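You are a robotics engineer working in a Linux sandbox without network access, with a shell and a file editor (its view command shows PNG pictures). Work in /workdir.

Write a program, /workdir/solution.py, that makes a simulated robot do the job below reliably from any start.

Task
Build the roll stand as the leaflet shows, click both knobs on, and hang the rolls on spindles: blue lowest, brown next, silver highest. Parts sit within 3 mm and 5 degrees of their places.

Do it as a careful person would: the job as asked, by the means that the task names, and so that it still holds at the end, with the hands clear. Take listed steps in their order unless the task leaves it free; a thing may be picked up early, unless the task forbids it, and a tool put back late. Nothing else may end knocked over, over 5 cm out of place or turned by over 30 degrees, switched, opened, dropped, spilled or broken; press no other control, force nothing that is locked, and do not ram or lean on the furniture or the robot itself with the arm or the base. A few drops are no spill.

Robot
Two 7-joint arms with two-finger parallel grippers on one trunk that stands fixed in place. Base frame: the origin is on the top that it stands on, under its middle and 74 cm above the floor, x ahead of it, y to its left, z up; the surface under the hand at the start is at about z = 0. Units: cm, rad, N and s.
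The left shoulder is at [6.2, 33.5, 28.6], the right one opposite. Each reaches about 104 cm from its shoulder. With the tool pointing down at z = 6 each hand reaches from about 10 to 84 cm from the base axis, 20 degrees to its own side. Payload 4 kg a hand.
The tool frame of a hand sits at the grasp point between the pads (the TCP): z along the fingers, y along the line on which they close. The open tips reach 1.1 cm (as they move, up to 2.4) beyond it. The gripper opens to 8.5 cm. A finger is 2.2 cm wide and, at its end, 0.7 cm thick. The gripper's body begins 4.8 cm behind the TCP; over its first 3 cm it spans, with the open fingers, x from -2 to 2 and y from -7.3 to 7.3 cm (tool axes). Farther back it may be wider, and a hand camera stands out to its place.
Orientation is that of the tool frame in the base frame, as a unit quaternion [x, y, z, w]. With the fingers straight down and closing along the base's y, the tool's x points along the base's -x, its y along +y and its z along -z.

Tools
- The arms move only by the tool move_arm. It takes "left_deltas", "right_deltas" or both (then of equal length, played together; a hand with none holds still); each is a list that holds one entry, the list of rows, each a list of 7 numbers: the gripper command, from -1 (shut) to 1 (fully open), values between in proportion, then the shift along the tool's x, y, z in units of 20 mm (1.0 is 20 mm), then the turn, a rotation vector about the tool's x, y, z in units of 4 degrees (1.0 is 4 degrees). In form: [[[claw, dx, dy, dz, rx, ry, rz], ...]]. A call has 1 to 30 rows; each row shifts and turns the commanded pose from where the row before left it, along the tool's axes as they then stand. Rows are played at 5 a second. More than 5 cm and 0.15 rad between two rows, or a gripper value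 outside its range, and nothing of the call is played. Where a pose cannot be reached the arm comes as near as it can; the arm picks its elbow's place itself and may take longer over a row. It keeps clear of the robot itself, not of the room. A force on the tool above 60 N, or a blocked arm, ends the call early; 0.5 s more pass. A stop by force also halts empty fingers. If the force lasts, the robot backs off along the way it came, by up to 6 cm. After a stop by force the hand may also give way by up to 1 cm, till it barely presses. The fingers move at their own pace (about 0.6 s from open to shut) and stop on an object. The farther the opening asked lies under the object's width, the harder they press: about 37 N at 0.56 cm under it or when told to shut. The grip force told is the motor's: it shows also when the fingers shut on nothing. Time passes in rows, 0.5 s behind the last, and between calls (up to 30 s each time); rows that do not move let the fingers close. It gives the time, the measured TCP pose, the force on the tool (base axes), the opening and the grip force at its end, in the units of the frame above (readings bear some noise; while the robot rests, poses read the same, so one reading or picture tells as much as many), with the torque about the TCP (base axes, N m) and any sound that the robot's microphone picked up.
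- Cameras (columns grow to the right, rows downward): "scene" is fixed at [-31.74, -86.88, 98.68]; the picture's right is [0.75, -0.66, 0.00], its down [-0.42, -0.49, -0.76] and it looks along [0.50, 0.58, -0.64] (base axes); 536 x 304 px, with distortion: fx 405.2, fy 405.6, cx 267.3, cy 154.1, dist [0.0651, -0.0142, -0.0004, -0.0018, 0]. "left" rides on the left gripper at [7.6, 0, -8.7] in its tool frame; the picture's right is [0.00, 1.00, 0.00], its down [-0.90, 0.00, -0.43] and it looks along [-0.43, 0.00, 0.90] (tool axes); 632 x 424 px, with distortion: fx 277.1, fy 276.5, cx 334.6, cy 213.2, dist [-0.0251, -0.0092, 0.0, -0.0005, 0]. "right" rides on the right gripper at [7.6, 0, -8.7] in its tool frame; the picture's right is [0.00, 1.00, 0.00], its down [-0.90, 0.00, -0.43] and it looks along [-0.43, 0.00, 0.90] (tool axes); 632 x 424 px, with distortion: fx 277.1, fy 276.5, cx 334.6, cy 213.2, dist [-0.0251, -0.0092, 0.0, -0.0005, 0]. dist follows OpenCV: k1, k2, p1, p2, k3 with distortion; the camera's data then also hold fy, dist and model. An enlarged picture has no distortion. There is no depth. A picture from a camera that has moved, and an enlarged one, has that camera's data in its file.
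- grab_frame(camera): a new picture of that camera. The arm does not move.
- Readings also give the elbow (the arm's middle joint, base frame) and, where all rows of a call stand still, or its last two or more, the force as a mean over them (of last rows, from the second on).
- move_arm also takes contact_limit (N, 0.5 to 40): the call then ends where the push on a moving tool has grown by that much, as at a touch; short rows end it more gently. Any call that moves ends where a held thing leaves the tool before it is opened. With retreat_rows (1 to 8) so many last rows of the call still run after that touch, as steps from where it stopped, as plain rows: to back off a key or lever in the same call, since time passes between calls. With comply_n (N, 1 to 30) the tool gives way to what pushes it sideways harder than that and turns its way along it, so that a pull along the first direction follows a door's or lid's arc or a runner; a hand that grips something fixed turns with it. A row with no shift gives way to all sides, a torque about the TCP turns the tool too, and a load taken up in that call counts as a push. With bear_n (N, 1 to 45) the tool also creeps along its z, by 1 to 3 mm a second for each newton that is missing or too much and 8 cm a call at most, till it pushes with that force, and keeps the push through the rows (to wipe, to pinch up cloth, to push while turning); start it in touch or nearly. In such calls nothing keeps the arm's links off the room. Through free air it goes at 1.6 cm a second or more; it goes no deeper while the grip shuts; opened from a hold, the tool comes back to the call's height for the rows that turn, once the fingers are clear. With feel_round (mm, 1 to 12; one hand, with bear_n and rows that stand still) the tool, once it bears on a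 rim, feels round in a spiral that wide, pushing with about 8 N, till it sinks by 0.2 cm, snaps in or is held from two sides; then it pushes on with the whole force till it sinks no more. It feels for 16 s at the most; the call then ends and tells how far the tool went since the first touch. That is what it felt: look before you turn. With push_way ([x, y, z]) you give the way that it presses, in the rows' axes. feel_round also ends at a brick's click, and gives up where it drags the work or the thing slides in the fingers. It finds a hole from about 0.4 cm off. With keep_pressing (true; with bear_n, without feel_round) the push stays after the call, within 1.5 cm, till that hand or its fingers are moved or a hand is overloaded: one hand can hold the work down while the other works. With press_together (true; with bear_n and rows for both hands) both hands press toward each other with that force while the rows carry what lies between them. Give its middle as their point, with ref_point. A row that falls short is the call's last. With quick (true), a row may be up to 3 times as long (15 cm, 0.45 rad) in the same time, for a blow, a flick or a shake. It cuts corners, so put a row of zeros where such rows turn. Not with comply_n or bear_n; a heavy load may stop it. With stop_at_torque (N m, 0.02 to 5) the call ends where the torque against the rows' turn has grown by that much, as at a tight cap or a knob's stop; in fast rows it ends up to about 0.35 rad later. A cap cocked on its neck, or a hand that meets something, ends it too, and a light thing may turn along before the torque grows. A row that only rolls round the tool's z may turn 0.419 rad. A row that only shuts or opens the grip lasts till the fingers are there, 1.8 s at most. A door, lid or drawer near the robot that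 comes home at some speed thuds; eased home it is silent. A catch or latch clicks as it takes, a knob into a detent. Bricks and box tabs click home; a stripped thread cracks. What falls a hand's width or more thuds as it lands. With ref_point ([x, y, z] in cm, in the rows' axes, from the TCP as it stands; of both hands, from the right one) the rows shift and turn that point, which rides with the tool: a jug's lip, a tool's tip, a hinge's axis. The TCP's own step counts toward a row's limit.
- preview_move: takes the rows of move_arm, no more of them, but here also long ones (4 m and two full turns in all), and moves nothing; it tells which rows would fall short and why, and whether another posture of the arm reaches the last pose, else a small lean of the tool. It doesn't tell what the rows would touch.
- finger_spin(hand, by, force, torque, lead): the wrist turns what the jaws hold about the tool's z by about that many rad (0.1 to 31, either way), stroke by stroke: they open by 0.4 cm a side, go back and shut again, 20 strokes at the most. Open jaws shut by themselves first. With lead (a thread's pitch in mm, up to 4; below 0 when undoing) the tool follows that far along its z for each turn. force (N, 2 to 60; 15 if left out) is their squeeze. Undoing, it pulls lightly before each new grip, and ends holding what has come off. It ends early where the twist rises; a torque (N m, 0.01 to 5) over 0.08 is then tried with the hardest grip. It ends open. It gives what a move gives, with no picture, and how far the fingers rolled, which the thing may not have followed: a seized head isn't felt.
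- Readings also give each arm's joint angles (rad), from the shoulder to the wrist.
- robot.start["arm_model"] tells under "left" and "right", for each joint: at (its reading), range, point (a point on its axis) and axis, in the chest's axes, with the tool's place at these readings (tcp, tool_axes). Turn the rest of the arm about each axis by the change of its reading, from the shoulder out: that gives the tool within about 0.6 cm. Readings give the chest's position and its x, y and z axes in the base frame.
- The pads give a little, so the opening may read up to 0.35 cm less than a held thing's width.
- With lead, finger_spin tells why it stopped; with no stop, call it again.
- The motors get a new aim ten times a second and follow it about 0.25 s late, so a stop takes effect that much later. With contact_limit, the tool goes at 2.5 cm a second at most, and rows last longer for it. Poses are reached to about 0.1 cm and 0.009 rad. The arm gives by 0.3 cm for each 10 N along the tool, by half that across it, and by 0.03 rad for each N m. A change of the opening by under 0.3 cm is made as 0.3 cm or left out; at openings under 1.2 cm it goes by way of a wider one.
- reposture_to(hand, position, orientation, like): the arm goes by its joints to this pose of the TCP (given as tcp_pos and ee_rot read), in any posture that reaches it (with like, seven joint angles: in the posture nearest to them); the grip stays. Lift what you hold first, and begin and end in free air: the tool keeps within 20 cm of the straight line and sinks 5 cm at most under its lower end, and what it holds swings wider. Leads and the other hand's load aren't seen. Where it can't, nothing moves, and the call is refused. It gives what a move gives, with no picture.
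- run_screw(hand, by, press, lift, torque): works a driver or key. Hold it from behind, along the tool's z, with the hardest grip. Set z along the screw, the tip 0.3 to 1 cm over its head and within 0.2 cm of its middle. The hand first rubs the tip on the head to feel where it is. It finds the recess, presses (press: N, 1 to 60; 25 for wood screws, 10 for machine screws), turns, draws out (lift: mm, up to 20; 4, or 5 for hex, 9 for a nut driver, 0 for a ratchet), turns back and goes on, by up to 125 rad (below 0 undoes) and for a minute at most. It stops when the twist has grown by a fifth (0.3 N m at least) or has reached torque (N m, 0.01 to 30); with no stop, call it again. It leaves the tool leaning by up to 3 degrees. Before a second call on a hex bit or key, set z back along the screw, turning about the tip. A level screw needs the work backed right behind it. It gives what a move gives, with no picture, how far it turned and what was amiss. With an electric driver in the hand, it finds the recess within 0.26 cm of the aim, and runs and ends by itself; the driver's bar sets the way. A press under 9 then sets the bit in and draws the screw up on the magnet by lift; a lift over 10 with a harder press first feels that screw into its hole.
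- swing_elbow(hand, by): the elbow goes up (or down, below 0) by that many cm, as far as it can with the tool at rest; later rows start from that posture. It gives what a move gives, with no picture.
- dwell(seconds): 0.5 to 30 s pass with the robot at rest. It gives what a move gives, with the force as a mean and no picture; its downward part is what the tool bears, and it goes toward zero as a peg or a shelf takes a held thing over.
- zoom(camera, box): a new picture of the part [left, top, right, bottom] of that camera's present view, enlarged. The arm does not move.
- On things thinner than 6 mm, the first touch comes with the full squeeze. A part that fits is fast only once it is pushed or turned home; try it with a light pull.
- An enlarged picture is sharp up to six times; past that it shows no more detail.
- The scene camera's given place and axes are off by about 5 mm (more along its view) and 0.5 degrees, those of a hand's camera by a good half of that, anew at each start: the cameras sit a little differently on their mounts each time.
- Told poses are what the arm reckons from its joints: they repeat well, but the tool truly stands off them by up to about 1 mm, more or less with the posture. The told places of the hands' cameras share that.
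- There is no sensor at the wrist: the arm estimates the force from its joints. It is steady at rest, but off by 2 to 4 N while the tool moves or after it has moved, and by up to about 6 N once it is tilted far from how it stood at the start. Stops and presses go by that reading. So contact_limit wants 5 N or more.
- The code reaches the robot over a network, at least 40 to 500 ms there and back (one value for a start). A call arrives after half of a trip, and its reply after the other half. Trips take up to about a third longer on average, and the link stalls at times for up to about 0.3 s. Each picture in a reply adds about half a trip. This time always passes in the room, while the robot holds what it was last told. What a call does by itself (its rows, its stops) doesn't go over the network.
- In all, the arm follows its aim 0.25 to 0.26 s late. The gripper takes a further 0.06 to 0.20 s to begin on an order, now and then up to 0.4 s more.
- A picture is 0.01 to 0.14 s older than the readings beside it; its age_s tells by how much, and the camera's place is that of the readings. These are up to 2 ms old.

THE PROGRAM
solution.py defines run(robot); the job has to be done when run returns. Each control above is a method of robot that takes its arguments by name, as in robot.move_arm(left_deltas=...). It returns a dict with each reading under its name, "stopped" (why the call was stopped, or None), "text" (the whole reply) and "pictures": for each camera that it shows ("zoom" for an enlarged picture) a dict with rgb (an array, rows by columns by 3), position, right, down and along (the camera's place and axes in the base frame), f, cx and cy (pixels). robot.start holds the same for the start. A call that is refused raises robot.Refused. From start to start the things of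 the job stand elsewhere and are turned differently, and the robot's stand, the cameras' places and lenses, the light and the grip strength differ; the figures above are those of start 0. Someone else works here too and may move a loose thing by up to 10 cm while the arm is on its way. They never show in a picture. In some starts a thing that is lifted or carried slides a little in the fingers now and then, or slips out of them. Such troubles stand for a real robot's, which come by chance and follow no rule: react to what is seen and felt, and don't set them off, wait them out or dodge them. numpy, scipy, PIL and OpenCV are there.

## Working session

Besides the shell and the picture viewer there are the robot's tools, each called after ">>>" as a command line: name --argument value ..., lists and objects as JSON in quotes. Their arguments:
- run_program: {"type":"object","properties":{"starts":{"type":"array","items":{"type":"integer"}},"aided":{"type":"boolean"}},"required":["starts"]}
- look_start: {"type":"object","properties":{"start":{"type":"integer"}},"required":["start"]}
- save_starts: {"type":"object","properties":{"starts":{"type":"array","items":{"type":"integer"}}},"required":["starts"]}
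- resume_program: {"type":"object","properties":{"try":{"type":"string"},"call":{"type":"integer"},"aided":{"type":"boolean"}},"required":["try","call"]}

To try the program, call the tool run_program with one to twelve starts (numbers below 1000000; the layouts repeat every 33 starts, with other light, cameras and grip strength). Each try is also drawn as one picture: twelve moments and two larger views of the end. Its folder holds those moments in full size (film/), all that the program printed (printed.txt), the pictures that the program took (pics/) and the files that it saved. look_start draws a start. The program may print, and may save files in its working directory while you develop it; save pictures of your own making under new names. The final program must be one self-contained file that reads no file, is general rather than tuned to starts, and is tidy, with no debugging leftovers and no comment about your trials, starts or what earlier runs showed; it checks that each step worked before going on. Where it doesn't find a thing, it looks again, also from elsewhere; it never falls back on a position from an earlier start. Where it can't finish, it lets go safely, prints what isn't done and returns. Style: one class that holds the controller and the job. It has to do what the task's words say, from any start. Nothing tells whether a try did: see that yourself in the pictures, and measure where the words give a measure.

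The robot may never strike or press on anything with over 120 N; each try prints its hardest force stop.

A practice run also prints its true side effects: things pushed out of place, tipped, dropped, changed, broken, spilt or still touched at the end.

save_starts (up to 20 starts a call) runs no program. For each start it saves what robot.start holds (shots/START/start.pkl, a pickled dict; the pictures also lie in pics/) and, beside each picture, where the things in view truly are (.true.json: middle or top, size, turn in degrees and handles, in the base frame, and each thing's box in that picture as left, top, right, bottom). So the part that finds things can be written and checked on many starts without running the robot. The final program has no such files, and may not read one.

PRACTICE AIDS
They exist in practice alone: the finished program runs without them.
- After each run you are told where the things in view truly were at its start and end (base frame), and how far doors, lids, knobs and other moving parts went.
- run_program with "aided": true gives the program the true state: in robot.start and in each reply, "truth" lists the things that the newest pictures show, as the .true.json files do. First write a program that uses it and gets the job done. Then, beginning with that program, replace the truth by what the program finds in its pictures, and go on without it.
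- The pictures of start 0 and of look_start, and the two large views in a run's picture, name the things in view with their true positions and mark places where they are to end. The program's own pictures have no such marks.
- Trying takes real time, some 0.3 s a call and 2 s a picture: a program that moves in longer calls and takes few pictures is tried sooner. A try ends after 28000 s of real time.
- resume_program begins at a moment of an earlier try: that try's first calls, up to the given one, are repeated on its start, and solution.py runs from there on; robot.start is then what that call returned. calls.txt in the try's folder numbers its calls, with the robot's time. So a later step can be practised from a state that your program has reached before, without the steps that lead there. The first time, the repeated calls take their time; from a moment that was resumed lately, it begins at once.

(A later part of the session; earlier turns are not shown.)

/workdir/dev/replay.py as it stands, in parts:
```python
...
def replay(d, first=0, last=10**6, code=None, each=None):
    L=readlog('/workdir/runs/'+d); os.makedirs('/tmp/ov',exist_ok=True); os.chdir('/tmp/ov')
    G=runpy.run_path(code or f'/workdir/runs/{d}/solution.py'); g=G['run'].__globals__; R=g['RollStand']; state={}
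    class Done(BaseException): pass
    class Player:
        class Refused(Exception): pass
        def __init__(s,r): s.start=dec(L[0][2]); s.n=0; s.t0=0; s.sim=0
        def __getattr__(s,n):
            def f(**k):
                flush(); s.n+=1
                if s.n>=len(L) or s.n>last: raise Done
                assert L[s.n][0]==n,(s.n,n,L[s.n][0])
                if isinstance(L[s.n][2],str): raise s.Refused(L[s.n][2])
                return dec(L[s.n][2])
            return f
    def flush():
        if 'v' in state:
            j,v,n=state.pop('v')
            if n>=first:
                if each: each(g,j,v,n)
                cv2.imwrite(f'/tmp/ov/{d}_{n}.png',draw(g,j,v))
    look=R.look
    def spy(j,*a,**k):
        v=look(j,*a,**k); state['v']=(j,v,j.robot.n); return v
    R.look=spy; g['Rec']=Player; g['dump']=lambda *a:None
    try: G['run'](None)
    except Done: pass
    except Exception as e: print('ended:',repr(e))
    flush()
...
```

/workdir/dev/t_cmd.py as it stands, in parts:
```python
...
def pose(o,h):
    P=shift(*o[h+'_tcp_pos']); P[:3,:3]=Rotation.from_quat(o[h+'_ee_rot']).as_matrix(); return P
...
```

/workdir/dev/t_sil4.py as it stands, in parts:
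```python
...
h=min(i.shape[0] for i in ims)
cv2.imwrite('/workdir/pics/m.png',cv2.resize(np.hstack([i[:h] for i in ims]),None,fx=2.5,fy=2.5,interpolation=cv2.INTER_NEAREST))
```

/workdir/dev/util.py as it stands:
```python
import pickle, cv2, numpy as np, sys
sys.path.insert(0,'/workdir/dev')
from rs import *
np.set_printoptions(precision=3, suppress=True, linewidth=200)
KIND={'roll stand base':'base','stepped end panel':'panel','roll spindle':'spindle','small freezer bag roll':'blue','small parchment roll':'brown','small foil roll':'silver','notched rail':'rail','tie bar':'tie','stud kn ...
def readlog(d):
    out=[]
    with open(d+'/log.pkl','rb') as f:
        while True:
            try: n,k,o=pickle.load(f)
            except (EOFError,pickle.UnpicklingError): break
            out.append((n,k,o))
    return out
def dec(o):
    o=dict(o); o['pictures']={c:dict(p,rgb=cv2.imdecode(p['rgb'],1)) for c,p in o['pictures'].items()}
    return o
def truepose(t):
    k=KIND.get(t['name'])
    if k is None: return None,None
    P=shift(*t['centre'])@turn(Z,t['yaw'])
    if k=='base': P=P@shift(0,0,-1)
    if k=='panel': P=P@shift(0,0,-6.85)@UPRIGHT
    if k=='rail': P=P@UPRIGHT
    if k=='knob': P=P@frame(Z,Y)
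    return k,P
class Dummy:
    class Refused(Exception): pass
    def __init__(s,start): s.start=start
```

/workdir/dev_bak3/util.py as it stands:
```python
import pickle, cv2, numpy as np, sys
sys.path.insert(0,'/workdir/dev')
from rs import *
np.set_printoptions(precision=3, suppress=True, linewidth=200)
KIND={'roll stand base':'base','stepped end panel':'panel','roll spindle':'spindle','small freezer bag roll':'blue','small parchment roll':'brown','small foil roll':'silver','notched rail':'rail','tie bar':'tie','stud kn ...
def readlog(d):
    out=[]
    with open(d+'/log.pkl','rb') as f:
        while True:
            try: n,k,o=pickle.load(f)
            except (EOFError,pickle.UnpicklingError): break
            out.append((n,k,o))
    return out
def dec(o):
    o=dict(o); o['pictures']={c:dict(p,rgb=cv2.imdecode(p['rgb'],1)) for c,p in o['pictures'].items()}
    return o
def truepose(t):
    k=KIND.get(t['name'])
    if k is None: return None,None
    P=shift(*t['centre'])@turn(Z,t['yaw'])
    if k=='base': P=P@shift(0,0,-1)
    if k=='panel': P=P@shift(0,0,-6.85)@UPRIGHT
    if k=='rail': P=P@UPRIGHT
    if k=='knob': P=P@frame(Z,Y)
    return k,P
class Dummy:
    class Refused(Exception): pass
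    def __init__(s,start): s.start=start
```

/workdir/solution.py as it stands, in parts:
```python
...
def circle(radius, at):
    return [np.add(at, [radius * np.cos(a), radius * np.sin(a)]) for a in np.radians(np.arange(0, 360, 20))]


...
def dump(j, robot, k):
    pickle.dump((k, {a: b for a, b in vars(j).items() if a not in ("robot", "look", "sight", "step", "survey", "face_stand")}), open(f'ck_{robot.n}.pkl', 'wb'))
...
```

>>> run_program --starts '[80,83,92,94,36,40,41,53]'

```text
start 80: the program ran to its end; ended at 102 s after 38 calls; force stops 0; side effects: none; picture: runs/021_start80/film.png
truly, at the start (base frame, cm): roll stand base middle [36.6, 19.7, 1.0], turned -6.0 degrees; stepped end panel middle [41.4, 53.2, 8.9], turned -99.0 degrees; stepped end panel middle [46.0, 52.4, 8.9], turned -99.0 degrees; roll spindle middle [28.7, -12.0, 2.6], turned -90.0 degrees; small freezer bag roll middle [29.0, 55.1, 3.8], turned -99.0 degrees; roll spindle middle [33.5, -12.0, 2.6], turned -90.0 degrees; small parchment roll middle [36.3, 54.0, 3.9], turned -99.0 degrees; roll spindle middle [38.3, -12.0, 2.6], turned -90.0 degrees; small foil roll middle [12.4, 54.3, 2.3], turned -63.0 degrees; notched rail middle [48.8, -12.0, 2.5], turned -90.0 degrees; tie bar middle [43.6, -12.0, 2.3], turned -90.0 degrees; stud knob middle [18.9, -18.0, 1.0], turned -85.0 degrees; stud knob middle [23.4, -11.3, 2.1], turned -111.0 degrees; roll stand leaflet middle [62.5, 21.5, 13.3], turned -90.0 degrees; grey draining board middle [33.0, 54.5, 1.8], turned -99.0 degrees; grey draining board middle [36.0, -12.0, 1.2], turned -90.0 degrees
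truly, at the end (base frame, cm): roll stand base middle [36.6, 19.7, 1.0], turned -6.0 degrees; stepped end panel middle [41.4, 53.2, 8.9], turned -99.0 degrees; stepped end panel middle [46.0, 52.4, 8.9], turned -99.0 degrees; roll spindle middle [28.7, -12.0, 2.6], turned -90.0 degrees; small freezer bag roll middle [29.0, 55.1, 3.8], turned -99.0 degrees; roll spindle middle [33.5, -12.0, 2.6], turned -90.0 degrees; small parchment roll middle [36.3, 54.0, 3.9], turned -99.0 degrees; roll spindle middle [38.3, -12.0, 2.6], turned -90.0 degrees; small foil roll middle [12.4, 54.3, 2.3], turned -63.0 degrees; tie bar middle [43.6, -12.0, 2.3], turned -90.0 degrees; stud knob middle [18.9, -18.0, 1.0], turned -85.0 degrees; stud knob middle [23.4, -11.3, 2.1], turned -111.0 degrees; grey draining board middle [33.0, 54.5, 1.8], turned -99.0 degrees; grey draining board middle [36.0, -12.0, 1.2], turned -90.0 degrees; roll stand leaflet middle [62.5, 21.5, 13.3], turned -90.0 degrees
base 0.33 [36.3 20.4  0.3]
tie 0.68 [ 43.6 -12.1   2.4]
rail 0.61 [ 48.8 -12.1   2.6]
spindle 1 0.47 [ 38.3 -12.    2.5]
spindle 2 0.46 [ 33.5 -12.1   2.6]
spindle 3 0.45 [ 28.7 -12.1   2.5]
blue 0.54 [29.1 55.1  3.8]
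brown 0.64 [36.3 54.   3.9]
panel 1 0.42 [46.1 52.4  2. ]
panel 2 0.41 [41.4 53.1  2. ]
left tray 0.35 [33.  54.5 -0.1]
right tray 0.45 [ 36.  -12.1  -0.1]
knob 1 0.62 [ 23.4 -11.4   2.2]
knob 2 0.55 [ 18.9 -18.    1.3]
silver 0.4 [12.5 54.2  2.4]
 examine silver 2 [0.41] [12.42 54.35  2.29] [-0.45  0.89 -0.05]
 examine blue 2 [0.72] [29.01 55.11  3.9 ] [0.16 0.99 0.  ]
 examine brown 2 [0.72] [36.23 53.96  3.93] [ 0.16  0.99 -0.  ]
 examine knob 1 2 [0.55 0.34 0.33 0.29 0.25 0.28 0.26 0.28 0.32 0.35 0.33 0.34 0.3  0.36] [ 23.46 -11.28   2.11] [-0.    0.01  1.  ]
 examine knob 2 2 [0.33 0.32 0.42 0.42 0.31 0.37 0.37 0.27 0.51 0.5  0.33 0.41 0.36 0.26] [ 18.86 -17.96   1.  ] [-1.   -0.07  0.01]
218 157 101.9

start 83: the program ran to its end; ended at 102 s after 43 calls; force stops 0; side effects: none; picture: runs/021_start83/film.png
truly, at the start (base frame, cm): roll stand base middle [35.7, 21.9, 1.0], turned -89.0 degrees; stepped end panel middle [44.5, 55.0, 8.9], turned -90.0 degrees; stepped end panel middle [49.2, 55.0, 8.9], turned -90.0 degrees; roll spindle middle [28.6, -11.7, 2.6], turned -89.0 degrees; small freezer bag roll middle [32.0, 55.0, 3.8], turned -90.0 degrees; roll spindle middle [33.4, -11.6, 2.6], turned -89.0 degrees; small parchment roll middle [39.3, 55.0, 3.9], turned -90.0 degrees; roll spindle middle [38.1, -11.5, 2.6], turned -89.0 degrees; small foil roll middle [14.5, 49.8, 1.7], turned 115.0 degrees; notched rail middle [48.7, -11.3, 2.5], turned -89.0 degrees; tie bar middle [43.5, -11.4, 2.3], turned -89.0 degrees; stud knob middle [10.5, 1.9, 1.1], turned 46.0 degrees; stud knob middle [16.6, 1.0, 1.1], turned 71.0 degrees; grey draining board middle [36.0, 55.0, 1.8], turned -90.0 degrees; grey draining board middle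 [35.9, -11.6, 1.2], turned -89.0 degrees; roll stand leaflet middle [62.5, 21.5, 13.3], turned -90.0 degrees
truly, at the end (base frame, cm): roll stand base middle [35.7, 21.9, 1.0], turned -89.0 degrees; stepped end panel middle [44.5, 55.0, 8.9], turned -90.0 degrees; roll spindle middle [28.6, -11.7, 2.6], turned -89.0 degrees; small freezer bag roll middle [32.0, 55.0, 3.8], turned -90.0 degrees; roll spindle middle [33.4, -11.6, 2.6], turned -89.0 degrees; small parchment roll middle [39.3, 55.0, 3.9], turned -90.0 degrees; roll spindle middle [38.1, -11.5, 2.6], turned -89.0 degrees; small foil roll middle [14.5, 49.8, 1.7], turned 115.0 degrees; notched rail middle [48.7, -11.3, 2.5], turned -89.0 degrees; tie bar middle [43.5, -11.4, 2.3], turned -89.0 degrees; stud knob middle [10.5, 1.9, 1.1], turned 46.0 degrees; stud knob middle [16.6, 1.0, 1.1], turned 71.0 degrees; grey draining board middle [35.9, -11.6, 1.2], turned -89.0 degrees
base 0.56 [35.7 22.4  0.2]
tie 0.67 [ 43.3 -11.4   2.4]
rail 0.64 [ 48.7 -11.3   2.6]
spindle 1 0.45 [ 38.1 -11.5   2.6]
spindle 2 0.44 [ 28.5 -11.7   2.6]
spindle 3 0.43 [ 33.3 -11.6   2.6]
blue 0.56 [32.  55.1  3.8]
brown 0.68 [39.3 55.1  3.8]
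panel 1 0.45 [44.5 55.1  1.9]
panel 2 0.45 [49.2 55.1  1.9]
left tray 0.3 [35.9 55.1 -0.1]
right tray 0.41 [ 35.8 -11.6   0. ]
knob 1 0.53 [16.5  1.2  1. ]
knob 2 0.53 [10.4  2.   1. ]
silver 0.36 [14.4 49.8  1.9]
 examine silver 2 [0.41] [14.46 49.82  1.66] [-0.43  0.9  -0.01]
 examine blue 2 [0.72] [31.97 54.97  3.7 ] [ 0.    1.   -0.01]
 examine brown 2 [0.68] [39.27 55.    3.75] [-0.    1.   -0.01]
 examine knob 1 2 [0.38 0.44 0.26 0.27 0.28 0.28 0.27 0.31 0.28 0.23 0.28 0.27 0.28 0.31] [16.63  1.03  0.83] [-0.    0.02 -1.  ]
 examine knob 2 2 [0.5  0.34 0.34 0.31 0.25 0.26 0.27 0.31 0.3  0.33 0.32 0.32 0.31 0.35] [10.52  1.88  0.75] [0.   0.03 1.  ]
222 159 102.2

start 92: the program ran to its end; ended at 119 s after 45 calls; force stops 0; side effects: none; picture: runs/021_start92/film.png
truly, at the start (base frame, cm): roll stand base middle [28.3, 23.2, 1.0], turned -178.0 degrees; stepped end panel middle [41.2, 60.4, 8.9], turned -82.0 degrees; stepped end panel middle [45.8, 61.1, 8.9], turned -82.0 degrees; roll spindle middle [28.7, -12.0, 2.6], turned -90.0 degrees; small freezer bag roll middle [28.8, 58.6, 3.8], turned -82.0 degrees; roll spindle middle [33.5, -12.0, 2.6], turned -90.0 degrees; small parchment roll middle [36.0, 59.7, 3.9], turned -82.0 degrees; roll spindle middle [38.3, -12.0, 2.6], turned -90.0 degrees; notched rail middle [48.8, -12.0, 2.5], turned -90.0 degrees; tie bar middle [43.6, -12.0, 2.3], turned -90.0 degrees; stud knob middle [18.9, 2.9, 1.0], turned 104.0 degrees; stud knob middle [12.2, 1.4, 1.1], turned -166.0 degrees; grey draining board middle [32.8, 59.2, 1.8], turned -82.0 degrees; grey draining board middle [36.0, -12.0, 1.2], turned -90.0 degrees; roll stand leaflet middle [62.5, 21.5, 13.3], turned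 -90.0 degrees
truly, at the end (base frame, cm): roll stand base middle [28.3, 23.2, 1.0], turned -178.0 degrees; stepped end panel middle [41.2, 60.4, 8.9], turned -82.0 degrees; stepped end panel middle [45.8, 61.1, 8.9], turned -82.0 degrees; roll spindle middle [28.7, -12.0, 2.6], turned -90.0 degrees; small freezer bag roll middle [28.8, 58.6, 3.8], turned -82.0 degrees; roll spindle middle [33.5, -12.0, 2.6], turned -90.0 degrees; small parchment roll middle [36.0, 59.7, 3.9], turned -82.0 degrees; roll spindle middle [38.3, -12.0, 2.6], turned -90.0 degrees; notched rail middle [48.8, -12.0, 2.5], turned -90.0 degrees; tie bar middle [43.6, -12.0, 2.3], turned -90.0 degrees; stud knob middle [18.9, 2.9, 1.0], turned 104.0 degrees; stud knob middle [12.2, 1.4, 1.1], turned -166.0 degrees; grey draining board middle [36.0, -12.0, 1.2], turned -90.0 degrees
base 0.49 [27.9 23.5 -0. ]
tie 0.64 [ 43.6 -12.    2.3]
rail 0.67 [ 48.9 -12.    2.6]
spindle 1 0.44 [ 38.4 -12.1   2.6]
spindle 2 0.43 [ 33.6 -12.1   2.6]
spindle 3 0.43 [ 28.7 -12.    2.6]
blue 0.53 [28.8 58.6  3.8]
brown 0.65 [36.  59.7  3.9]
panel 1 0.45 [41.2 60.4  2. ]
panel 2 0.43 [45.8 61.2  1.9]
left tray 0.29 [32.7 59.3 -0.1]
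right tray 0.4 [ 36. -12.  -0.]
knob 1 0.49 [12.2  1.5  1. ]
knob 2 0.37 [19.1  2.2  1.8]
silver 0.37 [12.2 48.4  2.2]
 examine silver 2 [0.33] [12.2  48.38  2.38] [0.64 0.77 0.04]
 examine blue 2 [0.7] [28.78 58.65  3.85] [-0.14  0.99 -0.  ]
 examine brown 2 [0.71] [36.   59.7   3.98] [-0.14  0.99  0.  ]
 examine knob 1 2 [0.45 0.31 0.28 0.25 0.28 0.3  0.28 0.28 0.28 0.26 0.29 0.24 0.29 0.28] [12.26  1.46  0.9 ] [-0. -0.  1.]
 examine knob 2 2 [0.38 0.26 0.5  0.5  0.21 0.34 0.35 0.26 0.55 0.55 0.25 0.36 0.35 0.25] [18.87  2.95  0.9 ] [-0.98 -0.21  0.02]
245 172 118.6

start 94: the program ran to its end; ended at 140 s after 46 calls; force stops 0; side effects: none; picture: runs/021_start94/film.png
truly, at the start (base frame, cm): roll stand base middle [29.7, 22.8, 1.0], turned -102.0 degrees; stepped end panel middle [44.5, 55.0, 8.9], turned -90.0 degrees; stepped end panel middle [49.2, 55.0, 8.9], turned -90.0 degrees; roll spindle middle [27.8, -11.3, 2.6], turned -87.0 degrees; small freezer bag roll middle [32.0, 55.0, 3.8], turned -90.0 degrees; roll spindle middle [32.6, -11.1, 2.6], turned -87.0 degrees; small parchment roll middle [39.3, 55.0, 3.9], turned -90.0 degrees; roll spindle middle [37.4, -10.8, 2.6], turned -87.0 degrees; notched rail middle [47.9, -10.3, 2.5], turned -87.0 degrees; tie bar middle [42.7, -10.5, 2.3], turned -87.0 degrees; stud knob middle [21.5, 4.8, 1.0], turned 1.0 degrees; stud knob middle [6.2, -11.3, 1.1], turned 141.0 degrees; roll stand leaflet middle [62.8, 22.5, 13.3], turned -89.0 degrees; grey draining board middle [35.1, -10.9, 1.2], turned -87.0 degrees; grey draining board middle [36.0, 55.0, 1.8], turned -90.0 degrees
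truly, at the end (base frame, cm): roll stand base middle [29.7, 22.8, 1.0], turned -102.0 degrees; stepped end panel middle [49.2, 55.0, 8.9], turned -90.0 degrees; roll spindle middle [27.8, -11.3, 2.6], turned -87.0 degrees; small freezer bag roll middle [32.0, 55.0, 3.8], turned -90.0 degrees; roll spindle middle [32.6, -11.1, 2.6], turned -87.0 degrees; small parchment roll middle [39.3, 55.0, 3.9], turned -90.0 degrees; roll spindle middle [37.4, -10.8, 2.6], turned -87.0 degrees; notched rail middle [47.9, -10.3, 2.5], turned -87.0 degrees; tie bar middle [42.7, -10.5, 2.3], turned -87.0 degrees; stud knob middle [21.5, 4.8, 1.0], turned 1.0 degrees; stud knob middle [6.2, -11.3, 1.1], turned 141.0 degrees; grey draining board middle [35.1, -10.9, 1.2], turned -87.0 degrees; roll stand leaflet middle [62.8, 22.5, 13.3], turned -89.0 degrees
base 0.4 [29.7 22.9  0.2]
tie 0.69 [ 42.6 -10.6   2.4]
rail 0.68 [ 47.9 -10.3   2.6]
spindle 1 0.44 [ 27.8 -11.4   2.6]
spindle 2 0.44 [ 37.4 -10.9   2.6]
spindle 3 0.43 [ 32.6 -11.1   2.6]
blue 0.57 [32.  55.   3.9]
brown 0.68 [39.3 55.   3.9]
panel 1 0.46 [44.5 55.   2. ]
panel 2 0.46 [49.2 55.   2. ]
left tray 0.31 [35.9 55.  -0.1]
right tray 0.42 [ 35.1 -11.    0. ]
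knob 1 0.62 [  6.1 -11.3   1.3]
knob 2 0.44 [21.5  4.7  1.3]
silver 0.4 [14.3 51.8  1.9]
 examine silver 2 [0.42] [14.37 51.95  1.84] [ 0.13  0.99 -0.01]
 examine blue 2 [0.74] [32.01 55.02  3.88] [-0.  1.  0.]
 examine brown 2 [0.73] [39.28 55.02  3.88] [-0.    1.   -0.01]
 examine knob 1 2 [0.45 0.3  0.31 0.25 0.26 0.29 0.25 0.28 0.31 0.3  0.28 0.29 0.29 0.28] [  6.18 -11.3    0.93] [0. 0. 1.]
 examine knob 2 2 [0.27 0.22 0.27 0.21 0.45 0.53 0.24 0.22 0.27 0.19 0.26 0.48 0.36 0.2 ] [21.5   4.8   0.97] [ 0.02  1.   -0.02]
268 194 138.9

start 36: the program ran to its end; ended at 124 s after 40 calls; force stops 0; side effects: none; picture: runs/021_start36/film.png
truly, at the start (base frame, cm): roll stand base middle [32.1, -3.0, 1.0], turned 83.0 degrees; stepped end panel middle [37.4, 34.6, 8.9], turned -87.0 degrees; stepped end panel middle [42.1, 34.8, 8.9], turned -87.0 degrees; roll spindle middle [23.7, -37.0, 2.6], turned -90.0 degrees; small freezer bag roll middle [24.9, 33.9, 3.8], turned -87.0 degrees; roll spindle middle [28.5, -37.0, 2.6], turned -90.0 degrees; small parchment roll middle [32.2, 34.3, 3.9], turned -87.0 degrees; roll spindle middle [33.3, -37.0, 2.6], turned -90.0 degrees; small foil roll middle [10.9, 22.5, 2.5], turned -175.0 degrees; notched rail middle [43.8, -37.0, 2.5], turned -90.0 degrees; tie bar middle [38.6, -37.0, 2.3], turned -90.0 degrees; stud knob middle [4.5, -44.7, 1.1], turned 25.0 degrees; roll stand leaflet middle [58.1, -3.5, 13.3], turned -91.0 degrees; grey draining board middle [31.0, -37.0, 1.2], turned -90.0 degrees
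truly, at the end (base frame, cm): roll stand base middle [32.1, -3.0, 1.0], turned 83.0 degrees; stepped end panel middle [37.4, 34.6, 8.9], turned -87.0 degrees; stepped end panel middle [42.1, 34.8, 8.9], turned -87.0 degrees; roll spindle middle [23.7, -37.0, 2.6], turned -90.0 degrees; small freezer bag roll middle [24.9, 33.9, 3.8], turned -87.0 degrees; roll spindle middle [28.5, -37.0, 2.6], turned -90.0 degrees; small parchment roll middle [32.2, 34.3, 3.9], turned -87.0 degrees; roll spindle middle [33.3, -37.0, 2.6], turned -90.0 degrees; small foil roll middle [10.9, 22.5, 2.5], turned -175.0 degrees; notched rail middle [43.8, -37.0, 2.5], turned -90.0 degrees; tie bar middle [38.6, -37.0, 2.3], turned -90.0 degrees; stud knob middle [4.5, -44.7, 1.1], turned 25.0 degrees; stud knob middle [18.6, -20.5, 1.0], turned -4.0 degrees; grey draining board middle [28.9, 34.1, 1.8], turned -87.0 degrees; grey draining board middle [31.0, -37.0, 1.2], turned -90.0 degrees; roll stand leaflet middle [58.1, -3.5, 13.3], turned -91.0 degrees
base 0.45 [31.7 -2.8  0.1]
tie 0.59 [ 38.6 -37.1   2.3]
rail 0.6 [ 43.9 -37.1   2.5]
spindle 1 0.41 [ 23.6 -37.1   2.6]
spindle 2 0.41 [ 28.5 -37.1   2.6]
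spindle 3 0.39 [ 33.3 -37.1   2.6]
blue 0.66 [24.9 33.8  3.8]
brown 0.74 [32.2 34.2  3.9]
panel 1 0.47 [42.  34.7  2.1]
panel 2 0.44 [37.4 34.4  2.1]
left tray 0.37 [28.9 34.1 -0. ]
right tray 0.37 [ 31.  -37.1   0.1]
knob 1 0.51 [  4.5 -44.8   1.3]
knob 2 0.42 [ 18.6 -20.7   1.1]
silver 0.43 [10.9 22.5  2.5]
 examine silver 2 [0.39] [10.92 22.56  2.72] [-0.99 -0.08 -0.11]
 examine blue 2 [0.7] [24.95 33.81  3.72] [-0.06  1.   -0.01]
 examine brown 2 [0.7] [32.26 34.23  3.92] [-0.06  1.    0.  ]
 examine knob 1 0 [0. 0. 0. 0. 0. 0. 0. 0. 0. 0. 0. 0. 0. 0.] [  4.54 -44.76   1.35] [0. 0. 1.]
 examine knob 2 2 [0.37 0.33 0.31 0.28 0.46 0.48 0.42 0.28 0.28 0.3  0.47 0.48 0.24 0.25] [ 18.62 -20.57   1.49] [ 0.15  0.99 -0.01]
250 175 123.7

start 40: the program ran to its end; ended at 104 s after 36 calls; force stops 0; side effects: none; picture: runs/021_start40/film.png
truly, at the start (base frame, cm): roll stand base middle [24.6, -3.6, 1.0], turned -91.0 degrees; stepped end panel middle [37.7, 31.9, 8.9], turned -86.0 degrees; stepped end panel middle [42.4, 32.2, 8.9], turned -86.0 degrees; roll spindle middle [22.9, -34.4, 2.6], turned -91.0 degrees; roll spindle middle [27.7, -34.5, 2.6], turned -91.0 degrees; small parchment roll middle [32.5, 31.5, 3.9], turned -86.0 degrees; roll spindle middle [32.5, -34.6, 2.6], turned -91.0 degrees; small foil roll middle [7.8, 19.2, 2.3], turned -28.0 degrees; notched rail middle [43.0, -34.7, 2.5], turned -91.0 degrees; tie bar middle [37.8, -34.7, 2.3], turned -91.0 degrees; stud knob middle [17.8, -40.7, 2.1], turned 110.0 degrees; stud knob middle [15.6, -25.4, 2.1], turned -26.0 degrees; roll stand leaflet middle [57.0, -7.0, 13.3], turned -90.0 degrees; grey draining board middle [30.2, -34.5, 1.2], turned -91.0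 degrees
truly, at the end (base frame, cm): roll stand base middle [24.6, -3.6, 1.0], turned -91.0 degrees; stepped end panel middle [37.7, 31.9, 8.9], turned -86.0 degrees; stepped end panel middle [42.4, 32.2, 8.9], turned -86.0 degrees; roll spindle middle [22.9, -34.4, 2.6], turned -91.0 degrees; small freezer bag roll middle [25.2, 31.0, 3.8], turned -86.0 degrees; roll spindle middle [27.7, -34.5, 2.6], turned -91.0 degrees; small parchment roll middle [32.5, 31.5, 3.9], turned -86.0 degrees; roll spindle middle [32.5, -34.6, 2.6], turned -91.0 degrees; small foil roll middle [7.8, 19.2, 2.3], turned -28.0 degrees; notched rail middle [43.0, -34.7, 2.5], turned -91.0 degrees; tie bar middle [37.8, -34.7, 2.3], turned -91.0 degrees; stud knob middle [17.8, -40.7, 2.1], turned 110.0 degrees; stud knob middle [15.6, -25.4, 2.1], turned -26.0 degrees; grey draining board middle [29.2, 31.3, 1.8], turned -86.0 degrees; grey draining board middle [30.2, -34.5, 1.2], turned -91.0 degrees
base 0.55 [24.6 -3.3  0.2]
tie 0.67 [ 37.9 -34.7   2.3]
rail 0.65 [ 43.2 -34.8   2.5]
spindle 1 0.48 [ 23.  -34.5   2.5]
spindle 2 0.48 [ 27.8 -34.5   2.5]
spindle 3 0.44 [ 32.6 -34.6   2.5]
blue 0.68 [25.2 31.   3.7]
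brown 0.79 [32.5 31.5  3.9]
panel 1 0.48 [37.7 31.9  2. ]
panel 2 0.48 [42.4 32.2  2. ]
left tray 0.39 [29.2 31.3 -0.1]
right tray 0.47 [ 30.3 -34.6   0. ]
knob 1 0.56 [ 17.9 -40.8   2.1]
knob 2 0.54 [ 15.6 -25.5   2.1]
silver 0.44 [ 7.9 19.2  2.4]
 examine silver 2 [0.49] [ 8.09 19.11  2.25] [-0.88  0.47 -0.02]
 examine blue 2 [0.7] [25.21 31.05  3.77] [-0.07  1.   -0.01]
 examine brown 2 [0.7] [32.53 31.57  3.97] [-0.07  1.    0.01]
 examine knob 1 0 [0. 0. 0. 0. 0. 0. 0. 0. 0. 0. 0. 0. 0. 0.] [ 17.86 -40.83   2.13] [0. 0. 1.]
 examine knob 2 0 [0. 0. 0. 0. 0. 0. 0. 0. 0. 0. 0. 0. 0. 0.] [ 15.58 -25.46   2.15] [0. 0. 1.]
217 146 103.5

start 41: the program ran to its end; ended at 102 s after 34 calls; force stops 0; side effects: none; picture: runs/021_start41/film.png
truly, at the start (base frame, cm): roll stand base middle [29.5, -1.3, 1.0], turned -88.0 degrees; stepped end panel middle [39.0, 31.9, 8.9], turned -88.0 degrees; stepped end panel middle [43.7, 32.1, 8.9], turned -88.0 degrees; roll spindle middle [23.7, -37.0, 2.6], turned -90.0 degrees; small freezer bag roll middle [26.5, 31.5, 3.8], turned -88.0 degrees; roll spindle middle [28.5, -37.0, 2.6], turned -90.0 degrees; small parchment roll middle [33.8, 31.7, 3.9], turned -88.0 degrees; roll spindle middle [33.3, -37.0, 2.6], turned -90.0 degrees; small foil roll middle [10.7, 20.8, 2.4], turned -12.0 degrees; notched rail middle [43.8, -37.0, 2.5], turned -90.0 degrees; tie bar middle [38.6, -37.0, 2.3], turned -90.0 degrees; stud knob middle [16.2, -28.5, 2.1], turned -84.0 degrees; stud knob middle [10.9, -24.7, 1.1], turned 18.0 degrees; roll stand leaflet middle [58.0, 1.2, 13.3], turned -89.0 degrees; grey draining board middle [31.0, -37.0, 1.2], turned -90.0 degrees
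truly, at the end (base frame, cm): roll stand base middle [29.5, -1.3, 1.0], turned -88.0 degrees; stepped end panel middle [39.0, 31.9, 8.9], turned -88.0 degrees; stepped end panel middle [43.7, 32.1, 8.9], turned -88.0 degrees; roll spindle middle [23.7, -37.0, 2.6], turned -90.0 degrees; small freezer bag roll middle [26.5, 31.5, 3.8], turned -88.0 degrees; roll spindle middle [28.5, -37.0, 2.6], turned -90.0 degrees; small parchment roll middle [33.8, 31.7, 3.9], turned -88.0 degrees; roll spindle middle [33.3, -37.0, 2.6], turned -90.0 degrees; small foil roll middle [10.7, 20.8, 2.4], turned -12.0 degrees; notched rail middle [43.8, -37.0, 2.5], turned -90.0 degrees; tie bar middle [38.6, -37.0, 2.3], turned -90.0 degrees; stud knob middle [16.2, -28.5, 2.1], turned -84.0 degrees; stud knob middle [10.9, -24.7, 1.1], turned 18.0 degrees; grey draining board middle [30.5, 31.6, 1.8], turned -88.0 degrees; grey draining board middle [31.0, -37.0, 1.2], turned -90.0 degrees; roll stand leaflet middle [58.0, 1.2, 13.3], turned -89.0 degrees
base 0.52 [29.7 -1.3 -0.5]
tie 0.68 [ 38.6 -37.1   2.3]
rail 0.68 [ 43.8 -37.    2.6]
spindle 1 0.47 [ 23.6 -37.    2.6]
spindle 2 0.45 [ 28.5 -37.    2.6]
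spindle 3 0.43 [ 33.3 -37.    2.6]
blue 0.61 [26.5 31.5  3.7]
brown 0.75 [33.9 31.8  3.9]
panel 1 0.46 [39.1 31.9  2. ]
panel 2 0.44 [43.8 32.1  2. ]
left tray 0.35 [30.5 31.6 -0.1]
right tray 0.48 [ 31.  -37.    0.1]
knob 1 0.56 [ 10.8 -24.7   1.1]
knob 2 0.53 [ 16.1 -28.5   2.1]
silver 0.44 [10.7 20.8  2.4]
 examine silver 2 [0.4] [10.73 20.85  2.54] [-0.97  0.21 -0.07]
 examine blue 2 [0.7] [26.54 31.48  3.89] [-0.03  1.    0.  ]
 examine brown 2 [0.68] [33.84 31.71  4.  ] [-0.03  1.    0.  ]
 examine knob 1 0 [0. 0. 0. 0. 0. 0. 0. 0. 0. 0. 0. 0. 0. 0.] [ 10.79 -24.69   1.14] [0. 0. 1.]
 examine knob 2 0 [0. 0. 0. 0. 0. 0. 0. 0. 0. 0. 0. 0. 0. 0.] [ 16.14 -28.52   2.14] [0. 0. 1.]
217 142 101.4

start 53: the program ran to its end; ended at 123 s after 43 calls; force stops 0; side effects: none; picture: runs/021_start53/film.png
truly, at the start (base frame, cm): roll stand base middle [29.0, 11.9, 1.0], turned -161.0 degrees; stepped end panel middle [44.5, 45.0, 8.9], turned -90.0 degrees; stepped end panel middle [49.2, 45.0, 8.9], turned -90.0 degrees; roll spindle middle [28.7, -22.0, 2.6], turned -90.0 degrees; small freezer bag roll middle [32.0, 45.0, 3.8], turned -90.0 degrees; roll spindle middle [33.5, -22.0, 2.6], turned -90.0 degrees; small parchment roll middle [39.3, 45.0, 3.9], turned -90.0 degrees; roll spindle middle [38.3, -22.0, 2.6], turned -90.0 degrees; small foil roll middle [15.8, 38.2, 1.7], turned -93.0 degrees; notched rail middle [48.8, -22.0, 2.5], turned -90.0 degrees; tie bar middle [43.6, -22.0, 2.3], turned -90.0 degrees; stud knob middle [18.7, -7.3, 1.1], turned -139.0 degrees; stud knob middle [9.3, -18.7, 1.1], turned 70.0 degrees; grey draining board middle [36.0, -22.0, 1.2], turned -90.0 degrees; roll stand leaflet middle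 [62.9, 5.2, 13.3], turned -89.0 degrees; grey draining board middle [36.0, 45.0, 1.8], turned -90.0 degrees
truly, at the end (base frame, cm): roll stand base middle [29.0, 11.9, 1.0], turned -161.0 degrees; roll spindle middle [28.7, -22.0, 2.6], turned -90.0 degrees; roll spindle middle [33.5, -22.0, 2.6], turned -90.0 degrees; roll spindle middle [38.3, -22.0, 2.6], turned -90.0 degrees; small foil roll middle [15.8, 38.2, 1.7], turned -93.0 degrees; notched rail middle [48.8, -22.0, 2.5], turned -90.0 degrees; tie bar middle [43.6, -22.0, 2.3], turned -90.0 degrees; stud knob middle [18.7, -7.3, 1.1], turned -139.0 degrees; stud knob middle [9.3, -18.7, 1.1], turned 70.0 degrees; grey draining board middle [36.0, -22.0, 1.2], turned -90.0 degrees; grey draining board middle [36.0, 45.0, 1.8], turned -90.0 degrees
base 0.39 [29.6 11.9  0. ]
tie 0.61 [ 43.7 -22.    2.2]
rail 0.63 [ 49.  -22.    2.4]
spindle 1 0.47 [ 38.4 -22.    2.4]
spindle 2 0.44 [ 33.6 -22.    2.4]
spindle 3 0.43 [ 28.7 -22.    2.5]
blue 0.58 [31.9 45.2  3.7]
brown 0.71 [39.3 45.1  3.9]
panel 1 0.48 [44.5 45.1  1.9]
panel 2 0.47 [49.3 45.2  1.9]
left tray 0.32 [35.9 45.1 -0. ]
right tray 0.42 [ 36.  -22.1  -0. ]
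knob 1 0.59 [  9.2 -18.8   1.1]
knob 2 0.52 [18.7 -7.4  1.2]
silver 0.39 [15.7 38.2  1.7]
 examine silver 1 [0.46] [15.9  38.25  1.86] [0.06 1.   0.01]
 examine blue 2 [0.72] [31.98 45.06  3.75] [-0.    1.   -0.01]
 examine brown 2 [0.69] [39.32 45.05  3.82] [-0.  1. -0.]
 examine knob 1 2 [0.47 0.32 0.28 0.3  0.31 0.3  0.31 0.31 0.3  0.26 0.26 0.24 0.22 0.27] [  9.22 -18.67   0.86] [-0.   -0.01  1.  ]
 examine knob 2 2 [0.51 0.33 0.3  0.3  0.23 0.26 0.23 0.28 0.31 0.34 0.31 0.31 0.3  0.32] [18.75 -7.31  0.97] [-0.    0.01  1.  ]
246 174 122.4
```

```bash
cd /workdir/dev; cat /tmp/blind_all.txt; cat > t_knob.py <<'E'
from replay import *
tiles=[]
for d in sys.argv[1:]:
    got=[]
    G=runpy.run_path(f'/workdir/runs/{d}/solution.py'); 
    def each(g,j,v,n): got.append((g,j,v,n))
    with contextlib.redirect_stdout(io.StringIO()): replay(d,20,10**6,None,each)
    g,j=got[0][:2]; kn=[]
    for name in ('knob 1','knob 2'):
        p=j.parts[name]; V=[v for _,_,v,n in got if g['norm'](v.pose[:3,3]-p.pose[:3,3])<26 and g['angle'](v.pose[:3,2],p.pose[:3,3]-v.pose[:3,3])<6]
        kn.append((name,p.pose,V))
        for v in V:
            u=g['project'](v,p.pose[:3,3])[0].astype(int); im=np.uint8(np.clip(255*(v.image/255)**.7,0,255))[u[1]-28:u[1]+28,u[0]-28:u[0]+28,::-1]
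            im=cv2.resize(im,None,fx=3.5,fy=3.5,interpolation=cv2.INTER_CUBIC); a=(g['project'](v,p.pose[:3,3]+1.05*p.pose[:3,0])[0]-u+28.5)*3.5
            cv2.circle(im,tuple(a.astype(int).tolist()),2,(0,255,0),-1); cv2.putText(im,d[-2:]+name[-2:],(2,12),0,.45,(255,0,0),1); tiles.append(im)
    pickle.dump(({a:b for a,b in vars(j).items() if a!='robot'},kn),open('/tmp/knob_'+d,'wb'))
while len(tiles)%8: tiles.append(0*tiles[0])
cv2.imwrite('/workdir/pics/m.png',np.vstack([np.hstack(tiles[k:k+8]) for k in range(0,len(tiles),8)]))
E
OMP_NUM_THREADS=1 python3 t_knob.py 021_start80 021_start83 021_start92 021_start94 021_start36 021_start53
```

```text
14 TROUBLE no knob can be brought to its stud t=133 rep=2 cpu=50 | paL1.5 paL0.7 raL0.5 tiR0.6 knR1.1 | []
17 TROUBLE no knob can be brought to its stud t=126 rep=0 cpu=71 | paL1.6 paL1.2 raL0.5 tiL0.4 knL3.1 | []
26 TROUBLE no knob can be brought to its stud t=165 rep=0 cpu=56 | paL1.5 paR1.7 paL0.7 raL0.5 tiR0.8 knL3.0 | []
28 TROUBLE no knob can be brought to its stud t=126 rep=0 cpu=69 | paL1.7 paL1.3 raL0.5 tiL0.5 knL0.9 | []
3 OK t=445 rep=5 cpu=189 | paL2.0 paL1.5 raR0.6 tiR0.5 knR1.1 knR6.5 siR3.6 spL1.7 brL1.5 spR1.9 blL3.5 spR2.0 | ['54.0 0.3', '35.0 0.3', '20.0 2.5']
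12 OK t=395 rep=4 cpu=176 | paL1.7 paL1.2 raR0.5 tiR0.4 knR0.9 knL1.0 siL4.9 spR1.7 brL1.6 spR1.7 blL3.0 spR1.9 | ['63.0 0.3', '35.0 0.3', '20.0 2.5']
30 TROUBLE no clear way for the left arm t=171 rep=0 cpu=65 | paL1.6 paL1.1 raR0.4 tiR0.7 knR0.8 knL3.4 siL6.5 | []
```

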